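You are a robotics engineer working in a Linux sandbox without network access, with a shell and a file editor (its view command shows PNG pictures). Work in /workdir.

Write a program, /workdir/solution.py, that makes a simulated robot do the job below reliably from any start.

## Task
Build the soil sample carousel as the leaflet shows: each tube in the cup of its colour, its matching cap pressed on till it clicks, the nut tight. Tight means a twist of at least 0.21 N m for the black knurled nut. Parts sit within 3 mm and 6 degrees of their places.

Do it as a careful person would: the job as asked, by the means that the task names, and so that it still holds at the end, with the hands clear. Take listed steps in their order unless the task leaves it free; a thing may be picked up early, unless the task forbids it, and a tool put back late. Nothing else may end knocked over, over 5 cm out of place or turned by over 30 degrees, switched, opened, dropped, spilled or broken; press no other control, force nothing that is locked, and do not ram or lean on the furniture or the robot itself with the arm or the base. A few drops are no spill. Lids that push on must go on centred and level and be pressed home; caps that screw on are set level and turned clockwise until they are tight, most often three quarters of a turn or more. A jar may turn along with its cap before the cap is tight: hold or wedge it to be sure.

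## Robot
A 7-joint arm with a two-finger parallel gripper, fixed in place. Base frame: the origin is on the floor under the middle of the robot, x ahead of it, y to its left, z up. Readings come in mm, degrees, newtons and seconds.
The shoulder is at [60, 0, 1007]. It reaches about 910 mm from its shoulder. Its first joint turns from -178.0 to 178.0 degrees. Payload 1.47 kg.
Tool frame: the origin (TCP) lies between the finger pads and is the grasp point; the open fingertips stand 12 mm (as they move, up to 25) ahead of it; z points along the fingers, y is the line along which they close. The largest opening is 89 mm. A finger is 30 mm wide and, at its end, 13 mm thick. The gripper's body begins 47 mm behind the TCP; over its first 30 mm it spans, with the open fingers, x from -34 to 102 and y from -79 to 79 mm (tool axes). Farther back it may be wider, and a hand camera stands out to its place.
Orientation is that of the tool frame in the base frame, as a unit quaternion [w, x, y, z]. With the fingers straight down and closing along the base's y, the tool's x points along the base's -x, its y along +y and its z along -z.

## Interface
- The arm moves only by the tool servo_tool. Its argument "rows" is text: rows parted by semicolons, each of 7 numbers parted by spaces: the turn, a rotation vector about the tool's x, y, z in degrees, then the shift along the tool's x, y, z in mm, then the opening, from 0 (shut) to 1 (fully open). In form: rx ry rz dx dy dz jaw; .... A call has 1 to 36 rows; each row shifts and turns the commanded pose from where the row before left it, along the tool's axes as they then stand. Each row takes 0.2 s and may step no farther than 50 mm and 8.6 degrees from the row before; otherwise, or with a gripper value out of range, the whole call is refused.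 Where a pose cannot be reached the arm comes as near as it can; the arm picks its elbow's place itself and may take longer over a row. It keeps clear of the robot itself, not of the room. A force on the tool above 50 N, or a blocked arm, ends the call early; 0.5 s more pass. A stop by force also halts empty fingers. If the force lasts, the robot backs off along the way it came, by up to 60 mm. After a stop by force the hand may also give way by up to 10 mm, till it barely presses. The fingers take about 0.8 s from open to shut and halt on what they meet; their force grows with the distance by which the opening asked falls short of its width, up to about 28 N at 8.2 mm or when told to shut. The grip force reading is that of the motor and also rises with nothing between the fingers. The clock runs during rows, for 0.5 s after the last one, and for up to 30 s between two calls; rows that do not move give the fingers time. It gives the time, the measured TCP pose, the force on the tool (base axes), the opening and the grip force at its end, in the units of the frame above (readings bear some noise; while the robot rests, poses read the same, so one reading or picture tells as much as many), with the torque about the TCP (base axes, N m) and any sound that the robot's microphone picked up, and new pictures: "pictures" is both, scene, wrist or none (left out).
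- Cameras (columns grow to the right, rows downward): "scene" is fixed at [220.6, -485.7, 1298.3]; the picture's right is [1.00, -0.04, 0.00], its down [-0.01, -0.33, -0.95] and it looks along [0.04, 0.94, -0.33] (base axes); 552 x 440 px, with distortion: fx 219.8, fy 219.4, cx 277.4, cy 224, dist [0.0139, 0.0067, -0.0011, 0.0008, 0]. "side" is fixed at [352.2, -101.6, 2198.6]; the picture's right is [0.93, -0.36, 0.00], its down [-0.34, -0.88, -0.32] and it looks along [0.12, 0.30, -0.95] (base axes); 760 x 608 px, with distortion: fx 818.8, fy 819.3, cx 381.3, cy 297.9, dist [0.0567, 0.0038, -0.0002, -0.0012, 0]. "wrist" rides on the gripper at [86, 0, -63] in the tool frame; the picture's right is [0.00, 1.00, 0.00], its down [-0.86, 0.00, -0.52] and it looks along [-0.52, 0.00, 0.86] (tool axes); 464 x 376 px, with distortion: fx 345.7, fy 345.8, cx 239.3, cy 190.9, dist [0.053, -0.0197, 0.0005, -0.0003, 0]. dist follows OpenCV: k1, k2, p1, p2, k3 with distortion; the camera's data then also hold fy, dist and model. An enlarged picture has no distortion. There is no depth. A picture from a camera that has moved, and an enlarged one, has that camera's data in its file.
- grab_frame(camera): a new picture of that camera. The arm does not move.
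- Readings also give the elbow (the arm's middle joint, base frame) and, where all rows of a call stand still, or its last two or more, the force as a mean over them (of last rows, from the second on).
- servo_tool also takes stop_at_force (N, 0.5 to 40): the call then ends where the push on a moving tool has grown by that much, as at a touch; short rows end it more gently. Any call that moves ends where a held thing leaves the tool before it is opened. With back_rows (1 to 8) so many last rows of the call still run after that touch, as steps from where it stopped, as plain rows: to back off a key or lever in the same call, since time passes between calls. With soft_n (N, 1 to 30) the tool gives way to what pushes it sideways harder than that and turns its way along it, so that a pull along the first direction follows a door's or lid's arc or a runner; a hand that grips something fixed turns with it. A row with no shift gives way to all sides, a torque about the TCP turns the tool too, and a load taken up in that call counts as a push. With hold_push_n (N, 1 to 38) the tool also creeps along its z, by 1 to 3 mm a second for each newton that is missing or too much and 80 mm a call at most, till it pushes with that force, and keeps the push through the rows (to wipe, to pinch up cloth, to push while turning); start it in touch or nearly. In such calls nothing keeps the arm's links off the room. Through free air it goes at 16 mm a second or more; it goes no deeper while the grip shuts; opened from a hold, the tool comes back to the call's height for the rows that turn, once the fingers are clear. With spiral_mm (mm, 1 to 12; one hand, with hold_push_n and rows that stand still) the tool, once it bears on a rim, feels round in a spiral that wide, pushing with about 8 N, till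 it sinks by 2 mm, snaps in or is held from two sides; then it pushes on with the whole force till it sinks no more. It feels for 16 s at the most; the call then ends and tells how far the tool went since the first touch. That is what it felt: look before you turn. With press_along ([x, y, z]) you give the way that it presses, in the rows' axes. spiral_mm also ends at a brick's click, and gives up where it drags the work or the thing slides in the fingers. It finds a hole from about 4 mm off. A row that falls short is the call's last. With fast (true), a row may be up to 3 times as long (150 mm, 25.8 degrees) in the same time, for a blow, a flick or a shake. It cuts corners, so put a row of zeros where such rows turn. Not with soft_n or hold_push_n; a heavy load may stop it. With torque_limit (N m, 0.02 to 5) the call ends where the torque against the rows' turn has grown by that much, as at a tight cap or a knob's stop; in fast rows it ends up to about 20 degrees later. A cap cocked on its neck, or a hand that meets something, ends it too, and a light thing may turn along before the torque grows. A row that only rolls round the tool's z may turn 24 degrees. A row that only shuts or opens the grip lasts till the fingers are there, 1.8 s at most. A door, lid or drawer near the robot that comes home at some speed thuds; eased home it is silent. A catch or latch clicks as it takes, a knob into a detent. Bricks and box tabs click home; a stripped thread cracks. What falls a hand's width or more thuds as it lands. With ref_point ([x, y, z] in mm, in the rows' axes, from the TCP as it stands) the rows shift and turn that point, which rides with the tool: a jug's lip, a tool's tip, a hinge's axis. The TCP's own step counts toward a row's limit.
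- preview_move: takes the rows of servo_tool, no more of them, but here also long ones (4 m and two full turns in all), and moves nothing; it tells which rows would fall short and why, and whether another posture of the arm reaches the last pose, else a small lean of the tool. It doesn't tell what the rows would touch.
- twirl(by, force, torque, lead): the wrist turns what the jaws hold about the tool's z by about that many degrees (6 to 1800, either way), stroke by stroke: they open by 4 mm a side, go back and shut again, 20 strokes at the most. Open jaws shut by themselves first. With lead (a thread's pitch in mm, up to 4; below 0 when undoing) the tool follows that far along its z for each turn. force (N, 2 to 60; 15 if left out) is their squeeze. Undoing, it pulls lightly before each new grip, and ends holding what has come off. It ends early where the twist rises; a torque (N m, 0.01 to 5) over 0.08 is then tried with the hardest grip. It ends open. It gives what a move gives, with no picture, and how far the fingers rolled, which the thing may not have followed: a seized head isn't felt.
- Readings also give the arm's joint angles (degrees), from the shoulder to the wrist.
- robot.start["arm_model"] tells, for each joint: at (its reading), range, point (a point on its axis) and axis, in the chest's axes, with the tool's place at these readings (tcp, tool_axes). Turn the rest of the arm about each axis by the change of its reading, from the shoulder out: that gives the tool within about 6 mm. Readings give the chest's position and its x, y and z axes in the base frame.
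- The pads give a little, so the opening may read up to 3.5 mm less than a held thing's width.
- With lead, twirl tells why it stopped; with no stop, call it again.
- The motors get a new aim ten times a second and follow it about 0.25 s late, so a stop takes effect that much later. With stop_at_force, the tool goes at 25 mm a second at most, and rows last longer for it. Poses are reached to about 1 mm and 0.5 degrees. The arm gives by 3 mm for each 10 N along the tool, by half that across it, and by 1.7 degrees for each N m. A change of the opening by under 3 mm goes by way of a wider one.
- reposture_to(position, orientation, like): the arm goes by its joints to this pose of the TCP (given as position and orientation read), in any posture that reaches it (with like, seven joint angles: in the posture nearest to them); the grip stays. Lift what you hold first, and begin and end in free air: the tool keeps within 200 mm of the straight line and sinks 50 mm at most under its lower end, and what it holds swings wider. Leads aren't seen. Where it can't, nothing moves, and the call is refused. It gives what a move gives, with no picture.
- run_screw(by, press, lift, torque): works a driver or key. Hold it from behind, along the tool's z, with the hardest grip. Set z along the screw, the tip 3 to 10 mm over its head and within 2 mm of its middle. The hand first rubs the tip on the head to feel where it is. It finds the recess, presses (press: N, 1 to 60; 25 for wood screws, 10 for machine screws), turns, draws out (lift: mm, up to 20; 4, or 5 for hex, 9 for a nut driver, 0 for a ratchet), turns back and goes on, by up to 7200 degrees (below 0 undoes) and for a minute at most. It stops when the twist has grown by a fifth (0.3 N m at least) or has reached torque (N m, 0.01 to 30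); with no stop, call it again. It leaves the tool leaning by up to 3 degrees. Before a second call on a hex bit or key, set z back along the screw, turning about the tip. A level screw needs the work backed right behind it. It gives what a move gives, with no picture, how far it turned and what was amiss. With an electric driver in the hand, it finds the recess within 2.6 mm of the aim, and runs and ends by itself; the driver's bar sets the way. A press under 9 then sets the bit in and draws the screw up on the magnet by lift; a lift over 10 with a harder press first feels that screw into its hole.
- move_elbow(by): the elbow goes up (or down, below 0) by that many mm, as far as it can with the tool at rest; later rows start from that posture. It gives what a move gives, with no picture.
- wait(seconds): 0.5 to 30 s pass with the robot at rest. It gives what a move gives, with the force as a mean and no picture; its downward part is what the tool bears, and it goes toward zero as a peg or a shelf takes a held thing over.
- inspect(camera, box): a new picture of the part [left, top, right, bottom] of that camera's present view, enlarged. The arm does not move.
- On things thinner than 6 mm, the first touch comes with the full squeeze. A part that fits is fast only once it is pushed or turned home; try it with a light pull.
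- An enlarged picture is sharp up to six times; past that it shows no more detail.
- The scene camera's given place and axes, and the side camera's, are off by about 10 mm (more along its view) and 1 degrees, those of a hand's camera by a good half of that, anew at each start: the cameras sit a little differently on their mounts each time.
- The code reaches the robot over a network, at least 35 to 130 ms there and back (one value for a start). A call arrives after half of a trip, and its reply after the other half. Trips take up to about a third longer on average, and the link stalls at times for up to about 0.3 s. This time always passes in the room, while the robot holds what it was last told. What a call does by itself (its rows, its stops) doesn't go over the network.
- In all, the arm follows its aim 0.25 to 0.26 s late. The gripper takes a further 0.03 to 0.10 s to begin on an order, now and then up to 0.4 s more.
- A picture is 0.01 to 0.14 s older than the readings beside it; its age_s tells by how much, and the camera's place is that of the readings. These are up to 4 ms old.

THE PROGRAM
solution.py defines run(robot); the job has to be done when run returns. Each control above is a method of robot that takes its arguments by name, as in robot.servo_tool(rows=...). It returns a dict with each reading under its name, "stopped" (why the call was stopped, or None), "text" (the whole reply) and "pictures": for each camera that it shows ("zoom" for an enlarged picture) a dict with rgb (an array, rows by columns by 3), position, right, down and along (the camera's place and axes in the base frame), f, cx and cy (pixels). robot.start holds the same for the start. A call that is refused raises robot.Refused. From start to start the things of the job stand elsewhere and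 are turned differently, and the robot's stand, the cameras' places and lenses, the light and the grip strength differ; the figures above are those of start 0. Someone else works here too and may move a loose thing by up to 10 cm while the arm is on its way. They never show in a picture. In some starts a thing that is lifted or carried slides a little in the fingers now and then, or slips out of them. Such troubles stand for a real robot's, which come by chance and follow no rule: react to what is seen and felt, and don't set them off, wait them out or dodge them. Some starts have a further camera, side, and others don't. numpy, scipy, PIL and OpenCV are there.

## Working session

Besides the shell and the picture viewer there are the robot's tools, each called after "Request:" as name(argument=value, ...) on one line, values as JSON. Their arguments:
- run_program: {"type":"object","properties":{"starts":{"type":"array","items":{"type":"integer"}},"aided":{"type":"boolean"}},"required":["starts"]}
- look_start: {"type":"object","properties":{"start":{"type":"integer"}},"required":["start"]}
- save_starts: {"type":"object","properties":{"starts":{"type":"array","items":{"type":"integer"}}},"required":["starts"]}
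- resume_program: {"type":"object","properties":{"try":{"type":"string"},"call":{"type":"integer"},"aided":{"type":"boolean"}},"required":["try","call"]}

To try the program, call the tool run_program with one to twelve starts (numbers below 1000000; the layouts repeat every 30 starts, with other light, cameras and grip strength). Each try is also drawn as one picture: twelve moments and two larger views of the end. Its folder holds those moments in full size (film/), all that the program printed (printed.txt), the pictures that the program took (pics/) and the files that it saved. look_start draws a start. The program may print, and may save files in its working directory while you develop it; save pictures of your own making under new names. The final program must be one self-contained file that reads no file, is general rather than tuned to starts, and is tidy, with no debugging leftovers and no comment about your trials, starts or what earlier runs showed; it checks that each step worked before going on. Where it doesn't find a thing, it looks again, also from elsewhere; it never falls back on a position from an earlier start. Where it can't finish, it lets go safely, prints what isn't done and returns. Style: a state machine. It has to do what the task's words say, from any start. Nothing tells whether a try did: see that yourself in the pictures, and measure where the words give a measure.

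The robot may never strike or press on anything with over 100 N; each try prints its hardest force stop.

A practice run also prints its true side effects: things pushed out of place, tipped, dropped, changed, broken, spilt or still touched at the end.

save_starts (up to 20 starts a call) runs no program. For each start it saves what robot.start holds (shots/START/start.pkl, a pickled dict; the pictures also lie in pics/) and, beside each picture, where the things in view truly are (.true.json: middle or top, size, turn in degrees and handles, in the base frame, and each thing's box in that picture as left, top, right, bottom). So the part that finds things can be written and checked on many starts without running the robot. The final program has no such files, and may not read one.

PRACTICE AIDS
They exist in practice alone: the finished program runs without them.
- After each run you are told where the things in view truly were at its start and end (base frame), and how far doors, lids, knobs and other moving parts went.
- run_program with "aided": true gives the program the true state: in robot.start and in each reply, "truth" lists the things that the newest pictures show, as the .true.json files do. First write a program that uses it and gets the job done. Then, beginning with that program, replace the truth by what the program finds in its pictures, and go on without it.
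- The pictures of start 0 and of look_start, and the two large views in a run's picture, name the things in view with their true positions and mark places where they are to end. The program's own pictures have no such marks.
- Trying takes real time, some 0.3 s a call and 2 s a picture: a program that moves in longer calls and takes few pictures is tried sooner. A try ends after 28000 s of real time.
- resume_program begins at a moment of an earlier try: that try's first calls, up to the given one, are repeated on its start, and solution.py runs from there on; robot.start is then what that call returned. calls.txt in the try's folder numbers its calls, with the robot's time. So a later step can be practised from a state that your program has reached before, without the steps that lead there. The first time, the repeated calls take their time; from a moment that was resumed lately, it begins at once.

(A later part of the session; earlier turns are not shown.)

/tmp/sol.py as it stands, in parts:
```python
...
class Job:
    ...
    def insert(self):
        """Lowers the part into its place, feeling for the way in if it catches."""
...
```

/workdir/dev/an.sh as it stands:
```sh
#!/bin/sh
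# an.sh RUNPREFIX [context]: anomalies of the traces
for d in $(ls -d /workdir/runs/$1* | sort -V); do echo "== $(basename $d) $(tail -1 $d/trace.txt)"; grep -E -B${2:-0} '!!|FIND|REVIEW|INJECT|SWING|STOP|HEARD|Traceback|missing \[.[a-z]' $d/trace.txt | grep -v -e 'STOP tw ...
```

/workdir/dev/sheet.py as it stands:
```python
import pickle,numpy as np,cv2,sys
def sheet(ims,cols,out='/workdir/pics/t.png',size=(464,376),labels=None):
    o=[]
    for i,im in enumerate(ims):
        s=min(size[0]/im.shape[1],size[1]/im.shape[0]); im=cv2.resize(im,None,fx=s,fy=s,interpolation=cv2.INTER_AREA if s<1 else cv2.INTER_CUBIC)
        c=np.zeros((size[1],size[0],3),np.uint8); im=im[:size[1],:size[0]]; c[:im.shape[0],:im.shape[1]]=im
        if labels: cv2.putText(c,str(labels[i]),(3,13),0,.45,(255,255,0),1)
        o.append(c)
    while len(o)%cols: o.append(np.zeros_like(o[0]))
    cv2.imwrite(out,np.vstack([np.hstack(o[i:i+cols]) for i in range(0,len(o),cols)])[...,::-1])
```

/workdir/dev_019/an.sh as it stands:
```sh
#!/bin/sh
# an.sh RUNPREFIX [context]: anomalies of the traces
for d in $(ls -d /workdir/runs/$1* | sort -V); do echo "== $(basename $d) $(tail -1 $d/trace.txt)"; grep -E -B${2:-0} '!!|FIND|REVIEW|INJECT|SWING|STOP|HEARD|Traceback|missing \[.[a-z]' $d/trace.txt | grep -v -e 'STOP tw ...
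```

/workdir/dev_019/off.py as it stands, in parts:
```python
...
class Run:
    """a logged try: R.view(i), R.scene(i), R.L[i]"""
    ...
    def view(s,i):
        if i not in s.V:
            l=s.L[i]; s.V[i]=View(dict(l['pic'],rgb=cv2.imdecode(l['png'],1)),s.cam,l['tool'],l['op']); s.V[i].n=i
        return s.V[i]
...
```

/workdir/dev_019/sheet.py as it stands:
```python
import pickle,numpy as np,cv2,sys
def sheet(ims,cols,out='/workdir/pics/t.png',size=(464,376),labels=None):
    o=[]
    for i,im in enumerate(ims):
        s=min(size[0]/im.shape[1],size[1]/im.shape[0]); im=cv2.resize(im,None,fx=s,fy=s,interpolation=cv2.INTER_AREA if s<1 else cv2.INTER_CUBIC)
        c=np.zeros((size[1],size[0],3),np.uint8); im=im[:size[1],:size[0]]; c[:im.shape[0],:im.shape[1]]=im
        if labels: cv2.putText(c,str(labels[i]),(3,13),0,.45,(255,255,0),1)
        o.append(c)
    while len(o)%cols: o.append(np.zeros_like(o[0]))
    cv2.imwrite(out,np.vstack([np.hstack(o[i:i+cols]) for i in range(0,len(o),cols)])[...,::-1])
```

Request:
run_program(starts=[62,63,65,69,74,75,77,78,102,96,98,103], aided=true)

```text
start 62: the program ran to its end; ended at 1277 s after 746 calls; force stops 0; side effects: none; picture: runs/020_start62/film.png
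truly, at the start (base frame, mm): brass collar middle [599.0, 186.0, 744.0], turned -72.0 degrees; white cup plate middle [368.0, 629.0, 762.0], turned -69.0 degrees; grey guide plate middle [708.0, 275.0, 761.0], turned 54.0 degrees; orange star keeper middle [770.0, 64.0, 750.0], turned 77.0 degrees; red sample tube middle [486.0, 347.0, 783.0], turned 166.0 degrees; yellow sample tube middle [612.0, 388.0, 783.0], turned 27.0 degrees; green sample tube middle [330.0, 475.0, 777.0], turned 75.0 degrees; blue sample tube middle [221.0, 700.0, 777.0], turned 165.0 degrees; purple sample tube middle [375.0, 286.0, 777.0], turned 23.0 degrees; red tube cap middle [426.0, 227.0, 747.0], turned -141.0 degrees; yellow tube cap middle [541.0, 156.0, 747.0], turned 50.0 degrees; green tube cap middle [557.0, 236.0, 747.0], turned -96.0 degrees; blue tube cap middle [660.0, 122.0, 747.0], turned -43.0 degrees; purple tube cap middle [457.0, 459.0, 747.0], turned -132.0 degrees; black knurled nut middle [561.0, 498.0, 750.0], turned -60.0 degrees
truly, at the end (base frame, mm): brass collar middle [538.0, 368.0, 796.0], turned -74.0 degrees; white cup plate middle [538.0, 368.0, 823.0], turned -44.0 degrees; grey guide plate middle [538.0, 368.0, 866.0], turned -44.0 degrees; orange star keeper middle [534.0, 364.0, 897.0], turned -45.0 degrees; red sample tube middle [505.0, 334.0, 842.0], turned 54.0 degrees; yellow sample tube middle [559.0, 327.0, 842.0], turned -76.0 degrees; green sample tube middle [582.0, 375.0, 842.0], turned -93.0 degrees; blue sample tube middle [544.0, 412.0, 842.0], turned 124.0 degrees; purple sample tube middle [496.0, 389.0, 842.0], turned -5.0 degrees; red tube cap middle [505.0, 334.0, 879.0], turned 119.0 degrees; yellow tube cap middle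 [559.0, 327.0, 879.0], turned 110.0 degrees; green tube cap middle [582.0, 375.0, 879.0], turned 7.0 degrees; blue tube cap middle [544.0, 412.0, 879.0], turned 16.0 degrees; purple tube cap middle [496.0, 389.0, 879.0], turned -141.0 degrees; black knurled nut middle [537.0, 368.0, 917.0], turned -88.0 degrees; carousel leaflet middle [764.0, 585.0, 873.0], turned -36.0 degrees
carry: the cup plate slipped out of the fingers
set_down: the blue tube slipped out of the fingers
carry: the green cap slipped out of the fingers
The carousel is built.

start 63: the program ran to its end; ended at 1496 s after 883 calls; force stops 0; side effects: none; picture: runs/020_start63/film.png
truly, at the start (base frame, mm): brass collar middle [374.0, 349.0, 744.0], turned -162.0 degrees; white cup plate middle [388.0, 552.0, 762.0], turned -40.0 degrees; grey guide plate middle [678.0, 334.0, 761.0], turned 167.0 degrees; orange star keeper middle [725.0, 99.0, 750.0], turned 57.0 degrees; red sample tube middle [469.0, 354.0, 783.0], turned 36.0 degrees; yellow sample tube middle [350.0, 672.0, 777.0], turned 2.0 degrees; green sample tube middle [276.0, 680.0, 777.0], turned 83.0 degrees; blue sample tube middle [330.0, 463.0, 777.0], turned -122.0 degrees; purple sample tube middle [301.0, 619.0, 777.0], turned -106.0 degrees; red tube cap middle [525.0, 240.0, 747.0], turned 38.0 degrees; yellow tube cap middle [443.0, 246.0, 747.0], turned -161.0 degrees; green tube cap middle [825.0, 271.0, 747.0], turned 26.0 degrees; blue tube cap middle [559.0, 107.0, 747.0], turned 15.0 degrees; purple tube cap middle [642.0, 181.0, 747.0], turned 7.0 degrees; black knurled nut middle [526.0, 512.0, 750.0], turned 160.0 degrees
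truly, at the end (base frame, mm): brass collar middle [502.0, 403.0, 796.0], turned 177.0 degrees; white cup plate middle [502.0, 403.0, 823.0], turned -46.0 degrees; grey guide plate middle [502.0, 403.0, 866.0], turned -46.0 degrees; orange star keeper middle [499.0, 400.0, 897.0], turned -45.0 degrees; red sample tube middle [469.0, 371.0, 842.0], turned -55.0 degrees; yellow sample tube middle [522.0, 362.0, 842.0], turned -153.0 degrees; green sample tube middle [547.0, 410.0, 842.0], turned 145.0 degrees; blue sample tube middle [510.0, 448.0, 842.0], turned -175.0 degrees; purple sample tube middle [462.0, 424.0, 842.0], turned -137.0 degrees; red tube cap middle [469.0, 371.0, 879.0], turned 128.0 degrees; yellow tube cap middle [522.0, 362.0, 879.0], turned -13.0 degrees; green tube cap middle [547.0, 410.0, 879.0], turned -76.0 degrees; blue tube cap middle [510.0, 448.0, 879.0], turned -125.0 degrees; purple tube cap middle [462.0, 424.0, 879.0], turned -96.0 degrees; black knurled nut middle [502.0, 403.0, 917.0], turned 104.0 degrees; carousel leaflet middle [661.0, 647.0, 873.0], turned -43.0 degrees
set_down: the nut slipped out of the fingers
the yellow tube is no longer where it was
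carry: the green cap slipped out of the fingers
grasp: the fingers did not close on the red cap
carry: the star slipped out of the fingers
The carousel is built.

start 65: the program ran to its end; ended at 1718 s after 1032 calls; force stops 0; side effects: none; picture: runs/020_start65/film.png
truly, at the start (base frame, mm): brass collar middle [576.0, 269.0, 744.0], turned -5.0 degrees; white cup plate middle [312.0, 681.0, 762.0], turned 142.0 degrees; grey guide plate middle [634.0, 397.0, 761.0], turned -66.0 degrees; orange star keeper middle [759.0, 213.0, 750.0], turned 122.0 degrees; red sample tube middle [353.0, 367.0, 777.0], turned 104.0 degrees; yellow sample tube middle [531.0, 311.0, 777.0], turned -5.0 degrees; green sample tube middle [283.0, 392.0, 777.0], turned -167.0 degrees; blue sample tube middle [172.0, 766.0, 777.0], turned 152.0 degrees; purple sample tube middle [79.0, 576.0, 777.0], turned 32.0 degrees; red tube cap middle [430.0, 618.0, 747.0], turned 80.0 degrees; yellow tube cap middle [525.0, 589.0, 747.0], turned 45.0 degrees; green tube cap middle [646.0, 133.0, 747.0], turned -93.0 degrees; blue tube cap middle [554.0, 181.0, 747.0], turned -7.0 degrees; purple tube cap middle [319.0, 432.0, 747.0], turned -147.0 degrees; black knurled nut middle [328.0, 528.0, 750.0], turned 76.0 degrees
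truly, at the end (base frame, mm): brass collar middle [431.0, 474.0, 796.0], turned 4.0 degrees; white cup plate middle [432.0, 474.0, 823.0], turned -45.0 degrees; grey guide plate middle [432.0, 474.0, 866.0], turned -45.0 degrees; orange star keeper middle [428.0, 471.0, 897.0], turned -45.0 degrees; red sample tube middle [399.0, 441.0, 842.0], turned -167.0 degrees; yellow sample tube middle [452.0, 433.0, 842.0], turned 35.0 degrees; green sample tube middle [477.0, 480.0, 842.0], turned 23.0 degrees; blue sample tube middle [439.0, 518.0, 842.0], turned -28.0 degrees; purple sample tube middle [391.0, 494.0, 842.0], turned 1.0 degrees; red tube cap middle [399.0, 441.0, 879.0], turned -15.0 degrees; yellow tube cap middle [452.0, 433.0, 879.0], turned -86.0 degrees; green tube cap middle [477.0, 480.0, 879.0], turned 37.0 degrees; blue tube cap middle [439.0, 518.0, 879.0], turned 142.0 degrees; purple tube cap middle [391.0, 494.0, 879.0], turned -5.0 degrees; black knurled nut middle [431.0, 474.0, 917.0], turned -49.0 degrees; carousel leaflet middle [647.0, 677.0, 873.0], turned -44.0 degrees
set_down: the red cap slipped out of the fingers
approach: the red cap is not where it was
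approach: the red cap is not where it was
the red cap is no longer where it was
carry: the blue cap slipped out of the fingers
approach: the blue cap is not where it was
The carousel is built.

start 69: the program ran to its end; ended at 1497 s after 875 calls; force stops 0; side effects: none; picture: runs/020_start69/film.png
truly, at the start (base frame, mm): brass collar middle [534.0, 283.0, 744.0], turned 17.0 degrees; white cup plate middle [419.0, 564.0, 762.0], turned -71.0 degrees; grey guide plate middle [700.0, 290.0, 761.0], turned -37.0 degrees; orange star keeper middle [826.0, 181.0, 750.0], turned -90.0 degrees; red sample tube middle [221.0, 487.0, 777.0], turned 50.0 degrees; yellow sample tube middle [598.0, 336.0, 783.0], turned -126.0 degrees; green sample tube middle [268.0, 644.0, 777.0], turned 163.0 degrees; blue sample tube middle [386.0, 316.0, 777.0], turned 117.0 degrees; purple sample tube middle [467.0, 273.0, 777.0], turned -93.0 degrees; red tube cap middle [510.0, 212.0, 747.0], turned -19.0 degrees; yellow tube cap middle [467.0, 441.0, 747.0], turned -145.0 degrees; green tube cap middle [748.0, 21.0, 747.0], turned 91.0 degrees; blue tube cap middle [436.0, 354.0, 747.0], turned 4.0 degrees; purple tube cap middle [663.0, 169.0, 747.0], turned -132.0 degrees; black knurled nut middle [600.0, 146.0, 750.0], turned -107.0 degrees
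truly, at the end (base frame, mm): brass collar middle [573.0, 403.0, 796.0], turned 15.0 degrees; white cup plate middle [573.0, 403.0, 823.0], turned -45.0 degrees; grey guide plate middle [573.0, 403.0, 866.0], turned -45.0 degrees; orange star keeper middle [570.0, 400.0, 897.0], turned -45.0 degrees; red sample tube middle [540.0, 370.0, 842.0], turned -30.0 degrees; yellow sample tube middle [593.0, 363.0, 842.0], turned 17.0 degrees; green sample tube middle [618.0, 410.0, 842.0], turned 84.0 degrees; blue sample tube middle [580.0, 448.0, 842.0], turned -65.0 degrees; purple sample tube middle [532.0, 424.0, 842.0], turned -72.0 degrees; red tube cap middle [540.0, 370.0, 879.0], turned 11.0 degrees; yellow tube cap middle [593.0, 363.0, 879.0], turned 45.0 degrees; green tube cap middle [618.0, 410.0, 879.0], turned 172.0 degrees; blue tube cap middle [580.0, 448.0, 879.0], turned 158.0 degrees; purple tube cap middle [532.0, 424.0, 879.0], turned 139.0 degrees; black knurled nut middle [573.0, 403.0, 917.0], turned -45.0 degrees; carousel leaflet middle [827.0, 578.0, 873.0], turned -36.0 degrees
carry: the yellow tube slipped out of the fingers
carry: the blue tube slipped out of the fingers
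the purple tube is no longer where it was
the blue cap is no longer where it was
set_down: the star slipped out of the fingers
carry: the nut slipped out of the fingers
The carousel is built.

start 74: the program ran to its end; ended at 1543 s after 946 calls; force stops 0; side effects: none; picture: runs/020_start74/film.png
truly, at the start (base frame, mm): brass collar middle [647.0, 186.0, 744.0], turned -78.0 degrees; white cup plate middle [164.0, 638.0, 762.0], turned -170.0 degrees; grey guide plate middle [545.0, 272.0, 761.0], turned -30.0 degrees; orange star keeper middle [651.0, 33.0, 750.0], turned -128.0 degrees; red sample tube middle [275.0, 265.0, 777.0], turned 162.0 degrees; yellow sample tube middle [520.0, 129.0, 777.0], turned 31.0 degrees; green sample tube middle [47.0, 703.0, 777.0], turned 156.0 degrees; blue sample tube middle [252.0, 524.0, 777.0], turned 8.0 degrees; purple sample tube middle [273.0, 458.0, 777.0], turned 55.0 degrees; red tube cap middle [340.0, 494.0, 747.0], turned -92.0 degrees; yellow tube cap middle [459.0, 461.0, 747.0], turned -60.0 degrees; green tube cap middle [298.0, 342.0, 747.0], turned -165.0 degrees; blue tube cap middle [252.0, 382.0, 747.0], turned 88.0 degrees; purple tube cap middle [374.0, 236.0, 747.0], turned -7.0 degrees; black knurled nut middle [450.0, 165.0, 750.0], turned 110.0 degrees
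truly, at the end (base frame, mm): brass collar middle [396.0, 368.0, 796.0], turned -51.0 degrees; white cup plate middle [396.0, 368.0, 823.0], turned -46.0 degrees; grey guide plate middle [396.0, 368.0, 866.0], turned -46.0 degrees; orange star keeper middle [393.0, 365.0, 897.0], turned -45.0 degrees; red sample tube middle [364.0, 335.0, 842.0], turned 141.0 degrees; yellow sample tube middle [416.0, 326.0, 842.0], turned 90.0 degrees; green sample tube middle [442.0, 373.0, 842.0], turned -115.0 degrees; blue sample tube middle [405.0, 413.0, 842.0], turned -65.0 degrees; purple sample tube middle [355.0, 389.0, 842.0], turned 25.0 degrees; red tube cap middle [364.0, 335.0, 879.0], turned -122.0 degrees; yellow tube cap middle [416.0, 326.0, 879.0], turned -62.0 degrees; green tube cap middle [442.0, 373.0, 879.0], turned 62.0 degrees; blue tube cap middle [405.0, 413.0, 879.0], turned 178.0 degrees; purple tube cap middle [355.0, 389.0, 879.0], turned -106.0 degrees; black knurled nut middle [396.0, 368.0, 917.0], turned 90.0 degrees; carousel leaflet middle [660.0, 490.0, 873.0], turned -53.0 degrees
set_down: the green cap slipped out of the fingers
carry: the collar slipped out of the fingers
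carry: the cup plate slipped out of the fingers
carry: the red tube slipped out of the fingers
carry: the nut slipped out of the fingers
approach: the nut is not where it was
The carousel is built.

start 75: the program ran to its end; ended at 1253 s after 754 calls; force stops 0; side effects: none; picture: runs/020_start75/film.png
truly, at the start (base frame, mm): brass collar middle [305.0, 492.0, 744.0], turned -140.0 degrees; white cup plate middle [360.0, 591.0, 762.0], turned 120.0 degrees; grey guide plate middle [658.0, 304.0, 761.0], turned -45.0 degrees; orange star keeper middle [721.0, 99.0, 750.0], turned -169.0 degrees; red sample tube middle [97.0, 639.0, 777.0], turned -9.0 degrees; yellow sample tube middle [420.0, 391.0, 783.0], turned -85.0 degrees; green sample tube middle [188.0, 727.0, 777.0], turned -41.0 degrees; blue sample tube middle [452.0, 288.0, 753.0], turned -46.0 degrees; purple sample tube middle [255.0, 372.0, 777.0], turned -36.0 degrees; red tube cap middle [400.0, 302.0, 747.0], turned -105.0 degrees; yellow tube cap middle [555.0, 177.0, 747.0], turned 129.0 degrees; green tube cap middle [842.0, 300.0, 747.0], turned -90.0 degrees; blue tube cap middle [328.0, 319.0, 747.0], turned 8.0 degrees; purple tube cap middle [423.0, 482.0, 747.0], turned -102.0 degrees; black knurled nut middle [475.0, 242.0, 750.0], turned -122.0 degrees
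truly, at the end (base frame, mm): brass collar middle [502.0, 403.0, 796.0], turned -131.0 degrees; white cup plate middle [502.0, 403.0, 823.0], turned -45.0 degrees; grey guide plate middle [502.0, 403.0, 866.0], turned -46.0 degrees; orange star keeper middle [499.0, 400.0, 897.0], turned -45.0 degrees; red sample tube middle [470.0, 370.0, 842.0], turned -20.0 degrees; yellow sample tube middle [522.0, 362.0, 842.0], turned 38.0 degrees; green sample tube middle [547.0, 409.0, 842.0], turned 27.0 degrees; blue sample tube middle [510.0, 448.0, 842.0], turned 144.0 degrees; purple sample tube middle [462.0, 424.0, 842.0], turned -66.0 degrees; red tube cap middle [470.0, 370.0, 879.0], turned -6.0 degrees; yellow tube cap middle [522.0, 362.0, 879.0], turned -178.0 degrees; green tube cap middle [547.0, 409.0, 879.0], turned -48.0 degrees; blue tube cap middle [510.0, 448.0, 879.0], turned -81.0 degrees; purple tube cap middle [462.0, 424.0, 879.0], turned 78.0 degrees; black knurled nut middle [502.0, 403.0, 917.0], turned -129.0 degrees; carousel leaflet middle [754.0, 589.0, 873.0], turned -34.0 degrees
set_down: the blue tube slipped out of the fingers
The carousel is built.

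start 77: the program ran to its end; ended at 1371 s after 805 calls; force stops 0; side effects: none; picture: runs/020_start77/film.png
truly, at the start (base frame, mm): brass collar middle [670.0, -205.0, 744.0], turned 69.0 degrees; white cup plate middle [639.0, 111.0, 762.0], turned -67.0 degrees; grey guide plate middle [634.0, -331.0, 761.0], turned 177.0 degrees; orange star keeper middle [440.0, -454.0, 750.0], turned -106.0 degrees; red sample tube middle [348.0, 259.0, 777.0], turned -155.0 degrees; yellow sample tube middle [384.0, -160.0, 777.0], turned -176.0 degrees; green sample tube middle [520.0, 270.0, 777.0], turned 136.0 degrees; blue sample tube middle [636.0, -135.0, 777.0], turned -175.0 degrees; purple sample tube middle [393.0, -100.0, 777.0], turned -56.0 degrees; red tube cap middle [481.0, -335.0, 747.0], turned -25.0 degrees; yellow tube cap middle [417.0, -306.0, 747.0], turned 164.0 degrees; green tube cap middle [693.0, -451.0, 747.0], turned 151.0 degrees; blue tube cap middle [687.0, -94.0, 747.0], turned -63.0 degrees; purple tube cap middle [504.0, -231.0, 747.0], turned -75.0 degrees; black knurled nut middle [358.0, -258.0, 750.0], turned -52.0 degrees
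truly, at the end (base frame, mm): brass collar middle [540.0, -120.0, 796.0], turned 68.0 degrees; white cup plate middle [540.0, -120.0, 823.0], turned -89.0 degrees; grey guide plate middle [540.0, -120.0, 866.0], turned -89.0 degrees; orange star keeper middle [535.0, -120.0, 897.0], turned -90.0 degrees; red sample tube middle [494.0, -120.0, 842.0], turned 21.0 degrees; yellow sample tube middle [526.0, -164.0, 842.0], turned -147.0 degrees; green sample tube middle [577.0, -147.0, 842.0], turned 146.0 degrees; blue sample tube middle [577.0, -93.0, 842.0], turned -154.0 degrees; purple sample tube middle [525.0, -76.0, 842.0], turned -136.0 degrees; red tube cap middle [494.0, -120.0, 879.0], turned 15.0 degrees; yellow tube cap middle [526.0, -164.0, 879.0], turned -53.0 degrees; green tube cap middle [577.0, -147.0, 879.0], turned -179.0 degrees; blue tube cap middle [577.0, -93.0, 879.0], turned -73.0 degrees; purple tube cap middle [525.0, -76.0, 879.0], turned -126.0 degrees; black knurled nut middle [540.0, -120.0, 917.0], turned -39.0 degrees; carousel leaflet middle [844.0, -38.0, 873.0], turned -92.0 degrees
grasp: the fingers did not close on the purple cap
carry: the collar slipped out of the fingers
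carry: the red tube slipped out of the fingers
the yellow cap has turned in the fingers
set_down: the yellow cap slipped out of the fingers
carry: the star slipped out of the fingers
carry: the nut slipped out of the fingers
The carousel is built.

start 78: the program ran to its end; ended at 1422 s after 1032 calls; force stops 0; side effects: none; picture: runs/020_start78/film.png
truly, at the start (base frame, mm): brass collar middle [558.0, 251.0, 744.0], turned 44.0 degrees; white cup plate middle [364.0, 618.0, 762.0], turned 136.0 degrees; grey guide plate middle [655.0, 353.0, 761.0], turned 88.0 degrees; orange star keeper middle [825.0, 217.0, 750.0], turned 136.0 degrees; red sample tube middle [349.0, 480.0, 753.0], turned -32.0 degrees; yellow sample tube middle [450.0, 503.0, 777.0], turned -88.0 degrees; green sample tube middle [257.0, 580.0, 777.0], turned 0.0 degrees; blue sample tube middle [286.0, 533.0, 777.0], turned -26.0 degrees; purple sample tube middle [563.0, 558.0, 777.0], turned 68.0 degrees; red tube cap middle [464.0, 233.0, 747.0], turned 133.0 degrees; yellow tube cap middle [537.0, 495.0, 747.0], turned 129.0 degrees; green tube cap middle [614.0, 155.0, 747.0], turned 180.0 degrees; blue tube cap middle [374.0, 336.0, 747.0], turned 69.0 degrees; purple tube cap middle [413.0, 460.0, 747.0], turned 152.0 degrees; black knurled nut middle [724.0, 178.0, 750.0], turned 104.0 degrees
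truly, at the end (base frame, mm): brass collar middle [502.0, 403.0, 796.0], turned 55.0 degrees; white cup plate middle [502.0, 403.0, 823.0], turned -46.0 degrees; grey guide plate middle [502.0, 403.0, 866.0], turned -45.0 degrees; orange star keeper middle [825.0, 217.0, 750.0], turned 136.0 degrees; red sample tube middle [672.0, 100.0, 777.0], turned -45.0 degrees; yellow sample tube middle [506.0, 365.0, 878.0], turned -111.0 degrees; green sample tube middle [257.0, 580.0, 777.0], turned 0.0 degrees; blue sample tube middle [286.0, 533.0, 777.0], turned -26.0 degrees; purple sample tube middle [640.0, 229.0, 777.0], turned -93.0 degrees; red tube cap middle [464.0, 233.0, 747.0], turned 133.0 degrees; yellow tube cap middle [472.0, 564.0, 747.0], turned 140.0 degrees; green tube cap middle [614.0, 155.0, 747.0], turned 180.0 degrees; blue tube cap middle [374.0, 336.0, 747.0], turned 69.0 degrees; purple tube cap middle [402.0, 528.0, 747.0], turned -157.0 degrees; black knurled nut middle [724.0, 178.0, 750.0], turned 104.0 degrees
set_down: the purple cap slipped out of the fingers
grasp: the fingers did not close on the purple cap
carry: the yellow tube slipped out of the fingers
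giving up: a part cannot be found or taken
Not done: yellow tube, green tube, blue tube, purple tube, red tube, yellow cap, green cap, blue cap, purple cap, red cap, star, nut

start 102: the program ran to its end; ended at 1385 s after 1029 calls; force stops 0; side effects: none; picture: runs/020_start102/film.png
truly, at the start (base frame, mm): brass collar middle [430.0, 630.0, 744.0], turned 28.0 degrees; white cup plate middle [293.0, 588.0, 762.0], turned 141.0 degrees; grey guide plate middle [585.0, 363.0, 761.0], turned -33.0 degrees; orange star keeper middle [711.0, 234.0, 750.0], turned 85.0 degrees; red sample tube middle [-11.0, 705.0, 777.0], turned 152.0 degrees; yellow sample tube middle [379.0, 510.0, 783.0], turned 45.0 degrees; green sample tube middle [341.0, 715.0, 777.0], turned -149.0 degrees; blue sample tube middle [347.0, 304.0, 777.0], turned -108.0 degrees; purple sample tube middle [47.0, 688.0, 777.0], turned 0.0 degrees; red tube cap middle [512.0, 270.0, 747.0], turned -57.0 degrees; yellow tube cap middle [433.0, 254.0, 747.0], turned -171.0 degrees; green tube cap middle [446.0, 344.0, 747.0], turned -45.0 degrees; blue tube cap middle [139.0, 504.0, 747.0], turned -31.0 degrees; purple tube cap middle [600.0, 165.0, 747.0], turned 97.0 degrees; black knurled nut middle [320.0, 382.0, 750.0], turned 47.0 degrees
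truly, at the end (base frame, mm): brass collar middle [432.0, 474.0, 796.0], turned -49.0 degrees; white cup plate middle [432.0, 474.0, 823.0], turned -46.0 degrees; grey guide plate middle [312.0, 550.0, 764.0], turned 171.0 degrees; orange star keeper middle [711.0, 234.0, 750.0], turned 85.0 degrees; red sample tube middle [-11.0, 705.0, 777.0], turned 152.0 degrees; yellow sample tube middle [469.0, 390.0, 777.0], turned 22.0 degrees; green sample tube middle [341.0, 715.0, 777.0], turned -149.0 degrees; blue sample tube middle [347.0, 304.0, 777.0], turned -108.0 degrees; purple sample tube middle [47.0, 688.0, 777.0], turned 0.0 degrees; red tube cap middle [512.0, 270.0, 747.0], turned -57.0 degrees; yellow tube cap middle [433.0, 254.0, 747.0], turned -171.0 degrees; green tube cap middle [446.0, 344.0, 747.0], turned -45.0 degrees; blue tube cap middle [139.0, 504.0, 747.0], turned -31.0 degrees; purple tube cap middle [600.0, 165.0, 747.0], turned 97.0 degrees; black knurled nut middle [320.0, 382.0, 750.0], turned 47.0 degrees
set_down: the yellow tube slipped out of the fingers
set_down: the collar slipped out of the fingers
approach: the collar is not where it was
approach: the collar is not where it was
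grasp: the fingers did not close on the collar
carry: the guide plate slipped out of the fingers
giving up: a part cannot be found or taken
Not done: guide plate, yellow tube, green tube, blue tube, purple tube, red tube, yellow cap, green cap, blue cap, purple cap, red cap, star, nut

start 96: the program ran to its end; ended at 1485 s after 855 calls; force stops 0; side effects: none; picture: runs/020_start96/film.png
truly, at the start (base frame, mm): brass collar middle [623.0, 17.0, 744.0], turned -58.0 degrees; white cup plate middle [316.0, 510.0, 762.0], turned -46.0 degrees; grey guide plate middle [621.0, 287.0, 761.0], turned -51.0 degrees; orange star keeper middle [660.0, 112.0, 750.0], turned -60.0 degrees; red sample tube middle [348.0, 329.0, 753.0], turned -134.0 degrees; yellow sample tube middle [454.0, 521.0, 777.0], turned 29.0 degrees; green sample tube middle [363.0, 383.0, 777.0], turned 75.0 degrees; blue sample tube middle [351.0, 660.0, 777.0], turned -61.0 degrees; purple sample tube middle [413.0, 298.0, 777.0], turned 147.0 degrees; red tube cap middle [515.0, 113.0, 747.0], turned 13.0 degrees; yellow tube cap middle [459.0, 228.0, 747.0], turned 51.0 degrees; green tube cap middle [734.0, 191.0, 747.0], turned 95.0 degrees; blue tube cap middle [377.0, 243.0, 747.0], turned -7.0 degrees; purple tube cap middle [514.0, 248.0, 747.0], turned -48.0 degrees; black knurled nut middle [505.0, 473.0, 750.0], turned 149.0 degrees
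truly, at the end (base frame, mm): brass collar middle [467.0, 368.0, 796.0], turned 1.0 degrees; white cup plate middle [467.0, 368.0, 823.0], turned -46.0 degrees; grey guide plate middle [467.0, 368.0, 866.0], turned -46.0 degrees; orange star keeper middle [463.0, 364.0, 897.0], turned -46.0 degrees; red sample tube middle [435.0, 336.0, 842.0], turned -125.0 degrees; yellow sample tube middle [487.0, 326.0, 842.0], turned 39.0 degrees; green sample tube middle [513.0, 374.0, 842.0], turned 45.0 degrees; blue sample tube middle [476.0, 413.0, 842.0], turned -52.0 degrees; purple sample tube middle [426.0, 389.0, 842.0], turned 57.0 degrees; red tube cap middle [435.0, 336.0, 879.0], turned 143.0 degrees; yellow tube cap middle [487.0, 326.0, 879.0], turned 80.0 degrees; green tube cap middle [513.0, 374.0, 879.0], turned -126.0 degrees; blue tube cap middle [476.0, 413.0, 879.0], turned -69.0 degrees; purple tube cap middle [426.0, 389.0, 879.0], turned 121.0 degrees; black knurled nut middle [467.0, 368.0, 917.0], turned -160.0 degrees; carousel leaflet middle [697.0, 550.0, 873.0], turned -29.0 degrees
grasp: the fingers did not close on the nut
carry: the cup plate slipped out of the fingers
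carry: the cup plate slipped out of the fingers
grasp: the guide plate slipped out of the fingers
carry: the green cap slipped out of the fingers
The carousel is built.

start 98: the program ran to its end; ended at 1920 s after 1319 calls; force stops 0; side effects: none; picture: runs/020_start98/film.png
truly, at the start (base frame, mm): brass collar middle [646.0, 70.0, 744.0], turned 34.0 degrees; white cup plate middle [444.0, 432.0, 762.0], turned 47.0 degrees; grey guide plate middle [713.0, 256.0, 761.0], turned 133.0 degrees; orange star keeper middle [810.0, 28.0, 750.0], turned -28.0 degrees; red sample tube middle [551.0, 251.0, 783.0], turned 133.0 degrees; yellow sample tube middle [332.0, 390.0, 777.0], turned 12.0 degrees; green sample tube middle [294.0, 469.0, 777.0], turned -94.0 degrees; blue sample tube middle [604.0, 351.0, 777.0], turned -6.0 degrees; purple sample tube middle [428.0, 269.0, 753.0], turned -124.0 degrees; red tube cap middle [352.0, 233.0, 747.0], turned -110.0 degrees; yellow tube cap middle [598.0, 21.0, 747.0], turned -141.0 degrees; green tube cap middle [547.0, 59.0, 747.0], turned -69.0 degrees; blue tube cap middle [465.0, 168.0, 747.0], turned -40.0 degrees; purple tube cap middle [652.0, 166.0, 747.0], turned 107.0 degrees; black knurled nut middle [628.0, -21.0, 750.0], turned 138.0 degrees
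truly, at the end (base frame, mm): brass collar middle [538.0, 297.0, 796.0], turned 46.0 degrees; white cup plate middle [538.0, 297.0, 823.0], turned -47.0 degrees; grey guide plate middle [537.0, 297.0, 866.0], turned -46.0 degrees; orange star keeper middle [738.0, -36.0, 750.0], turned 112.0 degrees; red sample tube middle [504.0, 265.0, 842.0], turned 152.0 degrees; yellow sample tube middle [558.0, 255.0, 842.0], turned -33.0 degrees; green sample tube middle [583.0, 303.0, 842.0], turned -126.0 degrees; blue sample tube middle [546.0, 342.0, 842.0], turned 127.0 degrees; purple sample tube middle [497.0, 319.0, 842.0], turned -145.0 degrees; red tube cap middle [504.0, 265.0, 879.0], turned -9.0 degrees; yellow tube cap middle [558.0, 255.0, 879.0], turned -164.0 degrees; green tube cap middle [583.0, 303.0, 879.0], turned 81.0 degrees; blue tube cap middle [546.0, 342.0, 879.0], turned 68.0 degrees; purple tube cap middle [497.0, 319.0, 879.0], turned -79.0 degrees; black knurled nut middle [628.0, -21.0, 750.0], turned 138.0 degrees
set_down: the purple tube slipped out of the fingers
approach: the purple tube is not where it was
carry: the yellow tube slipped out of the fingers
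carry: the blue tube slipped out of the fingers
carry: the blue cap slipped out of the fingers
carry: the purple cap slipped out of the fingers
carry: the star slipped out of the fingers
approach: the star is not where it was
grasp: the fingers did not close on the star
approach: the star is not where it was
approach: the star is not where it was
approach: the star is not where it was
approach: the star is not where it was
approach: the star is not where it was
approach: the star is not where it was
grasp: the fingers did not close on the star
approach: the star is not where it was
approach: the star is not where it was
approach: the star is not where it was
approach: the star is not where it was
giving up: the star has been tried too often
Not done: star, nut

start 103: the program ran to its end; ended at 1283 s after 753 calls; force stops 0; side effects: none; picture: runs/020_start103/film.png
truly, at the start (base frame, mm): brass collar middle [648.0, -122.0, 744.0], turned -21.0 degrees; white cup plate middle [616.0, 168.0, 762.0], turned 28.0 degrees; grey guide plate middle [602.0, -312.0, 761.0], turned -87.0 degrees; orange star keeper middle [456.0, -452.0, 750.0], turned 87.0 degrees; red sample tube middle [480.0, 144.0, 777.0], turned -156.0 degrees; yellow sample tube middle [595.0, -242.0, 758.0], turned -171.0 degrees; green sample tube middle [542.0, 40.0, 777.0], turned -3.0 degrees; blue sample tube middle [441.0, -253.0, 777.0], turned 25.0 degrees; purple sample tube middle [608.0, 26.0, 777.0], turned -24.0 degrees; red tube cap middle [449.0, -19.0, 747.0], turned -110.0 degrees; yellow tube cap middle [501.0, -354.0, 747.0], turned 83.0 degrees; green tube cap middle [404.0, -183.0, 747.0], turned -33.0 degrees; blue tube cap middle [408.0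, -115.0, 747.0], turned 106.0 degrees; purple tube cap middle [421.0, -324.0, 747.0], turned 129.0 degrees; black knurled nut middle [667.0, -194.0, 750.0], turned -146.0 degrees
truly, at the end (base frame, mm): brass collar middle [540.0, -119.0, 796.0], turned -160.0 degrees; white cup plate middle [540.0, -120.0, 823.0], turned -89.0 degrees; grey guide plate middle [540.0, -120.0, 866.0], turned -89.0 degrees; orange star keeper middle [536.0, -120.0, 897.0], turned -91.0 degrees; red sample tube middle [494.0, -120.0, 842.0], turned -167.0 degrees; yellow sample tube middle [526.0, -164.0, 842.0], turned 65.0 degrees; green sample tube middle [577.0, -147.0, 842.0], turned 17.0 degrees; blue sample tube middle [578.0, -93.0, 842.0], turned -125.0 degrees; purple sample tube middle [525.0, -76.0, 842.0], turned -144.0 degrees; red tube cap middle [494.0, -120.0, 879.0], turned -20.0 degrees; yellow tube cap middle [526.0, -164.0, 879.0], turned 143.0 degrees; green tube cap middle [577.0, -147.0, 879.0], turned 133.0 degrees; blue tube cap middle [578.0, -93.0, 879.0], turned -34.0 degrees; purple tube cap middle [525.0, -76.0, 879.0], turned -80.0 degrees; black knurled nut middle [540.0, -120.0, 917.0], turned 162.0 degrees; carousel leaflet middle [845.0, -207.0, 873.0], turned -102.0 degrees
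set_down: the yellow tube slipped out of the fingers
approach: the collar is not where it was
the nut is no longer where it was
grasp: the fingers did not close on the green cap
The carousel is built.
```

```bash
cd /workdir; for s in 78 102 98 65 74; do sh dev/an.sh 020_start$s 0 150 | grep -v SWING | sed -e 's/\.0\([],]\)/\1/g' -e 's/, /,/g' | awk '!(/take_stock|FIND .* None/ && n++>3)' | cut -c1-125 | tail -22; done; echo; sh dev/an.sh 020 0 150 | grep -E 'SWING (False|ref)|STOP' | grep -v 'held thing' | head
```

```text
== 020_start78 real 2066 cpu 417
 INJECT drop purple cap [395,471,880,-57,-10]
 HEARD thud
 382 c265 v49 set_down purple cap !! Trouble('the purple cap slipped out of the fingers')
 FIND purple cap ([399,467,747],0) truth ([399,467,747],0)
 424 c296 v53 grasp purple cap op 41.4 f0 !! Trouble('the fingers did not close on the purple cap')
 FIND purple cap ([402,528,747],0) truth ([402,528,747],0)
 INJECT drop yellow tube [523,361,1028,-240,0]
 HEARD thud
 616 c416 v66 carry yellow tube !! Trouble('the yellow tube slipped out of the fingers')
 FIND yellow tube None truth ([506,365,878],35)
 FIND yellow tube None truth ([506,365,878],35)
 757 c535 v100 take_stock nut missing ['yellow tube'] clutter 1770
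 FIND yellow tube None truth ([506,365,878],35)
1392 c1031 v256 survey nut !! GiveUp('a part cannot be found or taken')
== 020_start102 real 1995 cpu 379
 INJECT drop yellow tube [468,392,1033,-259,-10]
 HEARD thud
 209 c159 v41 set_down yellow tube !! Trouble('the yellow tube slipped out of the fingers')
 FIND yellow tube ([469,390,777],0) truth ([469,390,777],0)
 INJECT drop collar [624,422,811,-69,-10]
 259 c195 v45 set_down collar !! Trouble('the collar slipped out of the fingers')
 FIND collar None truth ([631,418,748],18)
 FIND collar None truth ([631,418,748],18)
 386 c313 v78 take_stock nut missing ['collar'] clutter 1506
 FIND collar None truth ([631,418,748],18)
 FIND collar ([625,420,754],90) truth ([631,418,748],18)
 682 c519 v140 approach collar !! Trouble('the collar is not where it was')
 FIND collar ([622,422,764],0) truth ([631,418,748],18)
 977 c743 v206 approach collar !! Trouble('the collar is not where it was')
 FIND collar ([627,418,754],89) truth ([631,418,748],18)
1027 c777 v212 grasp collar op 38.0 f0 !! Trouble('the fingers did not close on the collar')
 FIND collar ([665,466,744],0) truth ([665,466,744],0)
 INJECT drop guide plate [432,475,1008,78,-0]
 HEARD thud
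1218 c904 v224 carry guide plate !! Trouble('the guide plate slipped out of the fingers')
1354 c1028 v260 survey nut !! GiveUp('a part cannot be found or taken')
 FIND star ([742,-35,764],0) truth ([738,-36,750],180)
1579 c1076 v140 approach star !! Trouble('the star is not where it was')
 FIND star ([742,-35,764],1) truth ([738,-36,750],180)
1613 c1101 v144 approach star !! Trouble('the star is not where it was')
 FIND star ([742,-35,764],1) truth ([738,-36,750],180)
1648 c1126 v148 approach star !! Trouble('the star is not where it was')
 FIND star ([742,-35,764],0) truth ([738,-36,750],180)
1682 c1152 v152 approach star !! Trouble('the star is not where it was')
 FIND star ([742,-35,763],0) truth ([738,-36,750],180)
1716 c1175 v156 approach star !! Trouble('the star is not where it was')
 FIND star ([742,-35,764],0) truth ([738,-36,750],180)
1754 c1202 v161 grasp star op 34.1 f0 !! Trouble('the fingers did not close on the star')
 FIND star ([742,-35,764],1) truth ([738,-36,750],180)
1795 c1228 v164 approach star !! Trouble('the star is not where it was')
 FIND star ([742,-35,764],0) truth ([738,-36,750],180)
1828 c1253 v168 approach star !! Trouble('the star is not where it was')
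 FIND star ([742,-35,764],0) truth ([738,-36,750],180)
1860 c1277 v172 approach star !! Trouble('the star is not where it was')
 FIND star ([742,-35,764],0) truth ([738,-36,750],180)
1893 c1301 v176 approach star !! Trouble('the star is not where it was')
 FIND star ([742,-35,765],0) truth ([738,-36,750],180)
1911 c1318 v180 choose star !! GiveUp('the star has been tried too often')
== 020_start65 real 2544 cpu 428
 INJECT drop red cap [324,576,814,-201,-10]
 391 c254 v49 set_down red cap !! Trouble('the red cap slipped out of the fingers')
 FIND red cap ([280,693,747],180) truth ([318,582,750],9)
 431 c278 v52 approach red cap !! Trouble('the red cap is not where it was')
 FIND red cap ([316,583,761],12) truth ([318,582,750],9)
 485 c311 v56 approach red cap !! Trouble('the red cap is not where it was')
 FIND red cap ([566,710,755],91) truth ([318,582,750],9)
 REVIEW lost red cap [566,710,755] truth [318,572,747]
 FIND red cap None truth ([318,572,747],0)
 INJECT drop blue cap [584,433,920,-262,0]
 HEARD thud
1145 c750 v126 carry blue cap !! Trouble('the blue cap slipped out of the fingers')
 FIND blue cap ([583,429,747],180) truth ([582,429,747],180)
1225 c806 v131 approach blue cap !! Trouble('the blue cap is not where it was')
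 FIND blue cap ([598,290,755],92) truth ([597,291,756],90)
 INJECT drop green cap [340,540,865,-175,10]
 HEARD thud
 241 c180 v43 set_down green cap !! Trouble('the green cap slipped out of the fingers')
 FIND green cap ([350,525,756],91) truth ([350,525,756],90)
 FIND green cap ([366,587,756],90) truth ([366,587,756],90)
 INJECT drop collar [452,291,894,-262,-0]
 HEARD thud
 406 c291 v54 carry collar !! Trouble('the collar slipped out of the fingers')
 FIND collar ([450,289,744],0) truth ([449,289,744],0)
 INJECT drop cup plate [284,637,820,-52,-0]
 500 c355 v62 carry cup plate !! Trouble('the cup plate slipped out of the fingers')
 FIND cup plate ([284,638,762],0) truth ([284,637,762],0)
 INJECT drop red tube [320,300,963,-5,0]
 HEARD thud
 812 c557 v86 carry red tube !! Trouble('the red tube slipped out of the fingers')
 FIND red tube ([318,298,777],0) truth ([318,299,777],0)
 INJECT drop nut [411,311,991,-267,0]
 HEARD thud
1176 c792 v111 carry nut !! Trouble('the nut slipped out of the fingers')
 FIND nut ([572,320,749],180) truth ([571,321,750],180)
1262 c852 v117 approach nut !! Trouble('the nut is not where it was')
 FIND nut ([600,252,755],90) truth ([600,252,756],90)
```

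```bash
cd /workdir && export OMP_NUM_THREADS=1 OPENBLAS_NUM_THREADS=1; for d in runs/020*; do awk -v d=$(basename $d) '/INJECT drop/{inj=1; match($0,/\[[^]]*\]/); at=substr($0,RSTART,RLENGTH)} /held thing left/{if(!inj){match($0,/one \[[^]]*\]/); at=substr($0,RSTART+4,RLENGTH-4)}} /slipped/{s=$4" "$5" "$6; w=1; i=inj; inj=0} w&&/FIND/{match($0,/truth.*/); print d, (i?"inj":"nat"), s, at, substr($0,RSTART); w=0; at=""}' $d/trace.txt; done | sed -e 's/\.0//g' -e 's/, /,/g' -e 's/020_start//' -e 's/ cpu[0-9.]*//' -e 's/ truth//' | cut -c1-100; python3 - <<'E'
import sys; sys.path.insert(0,'/workdir/dev')
from off import *
ims=[];lab=[]
for n,ii in (('020_start78',(66,67,68)),('020_start102',(45,46,224)),('020_start98',(140,141,142))):
    try: R=Run(n)
    except Exception as e: print(n,e); continue
    for i in ii:
        if R.L[i]['png'] is None: print(n,i,'no png'); continue
        ims.append(R.view(i).rgb); lab.append('%s %d'%(n,i))
sheet(ims,3,labels=lab)
E
```

```text
102 inj set_down yellow tube [468,392,1033,-259,-10] ([469,390,777],0)
102 inj set_down collar [624,422,811,-69,-10] ([631,418,748],18)
102 inj carry guide plate [432,475,1008,78,-0] ([312,550,764],145)
103 inj set_down yellow tube [683,-111,914,-133,-56] ([655,-156,753],90)
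62 inj carry cup plate [478,460,926,-178,0] ([470,470,771],8)
62 inj set_down blue tube [338,623,844,-36,-10] ([337,625,777],0)
62 inj carry green cap [660,294,805,-212,-0] ([657,294,747],0)
63 inj set_down nut [568,180,808,60,0] ([583,147,750],180)
63 nat carry green cap [641.8,312.5,795.1] ([622,284,747],0)
63 inj carry star [615,248,801,-165,-0] ([614,252,750],0)
65 inj set_down red cap [324,576,814,-201,-10] ([318,582,750],9)
65 inj carry blue cap [584,433,920,-262,0] ([582,429,747],180)
69 inj carry yellow tube [622,247,847,77,-0] ([622,247,777],0)
69 inj carry blue tube [386,317,1039,-0,0] ([446,318,753],90)
69 inj set_down star [688,234,805,-243,-20] ([683,241,750],0)
69 inj carry nut [553,298,944,78,-0] ([554,299,750],0)
74 inj set_down green cap [340,540,865,-175,10] ([350,525,756],90)
74 inj carry collar [452,291,894,-262,-0] ([449,289,744],0)
74 inj carry cup plate [284,637,820,-52,-0] ([284,637,762],0)
74 inj carry red tube [320,300,963,-5,0] ([318,299,777],0)
74 inj carry nut [411,311,991,-267,0] ([571,321,750],180)
75 inj set_down blue tube [641,127,842,-66,-63] ([655,91,753],90)
77 inj carry collar [621,-227,810,90,-0] ([649,-219,744],0)
77 inj carry red tube [594,121,846,-171,-0] ([594,120,777],0)
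77 nat set_down yellow cap [612.3,-277.9,830] ([603,-260,747],0)
77 inj carry star [458,-403,800,2,-0] ([455,-402,750],0)
77 inj carry nut [376,-263,800,2,0] ([376,-264,750],0)
78 inj set_down purple cap [395,471,880,-57,-10] ([399,467,747],0)
78 inj carry yellow tube [523,361,1028,-240,0] ([506,365,878],35)
96 inj carry cup plate [332,494,901,0,-0] ([333,495,762],0)
96 nat carry cup plate  ([330,494,762],0)
96 nat grasp guide plate  ([621,287,761],0)
96 inj carry green cap [687,229,795,79,-0] ([687,229,747],0)
98 inj set_down purple tube [353,554,884,-193,-35] ([457,601,753],90)
98 inj carry yellow tube [421,477,846,-29,0] ([448,504,753],90)
98 inj carry blue tube [400,492,845,-21,-0] ([400,492,777],0)
98 inj carry blue cap [603,253,981,-261,-0] ([741,152,747],0)
98 inj carry purple cap [652,334,878,-144,-0] ([686,319,747],180)
98 inj carry star [609,243,989,-265,-0] ([738,-36,750],180)
020_start78 66 no png
020_start78 67 no png
020_start78 68 no png
020_start102 45 no png
020_start102 46 no png
```

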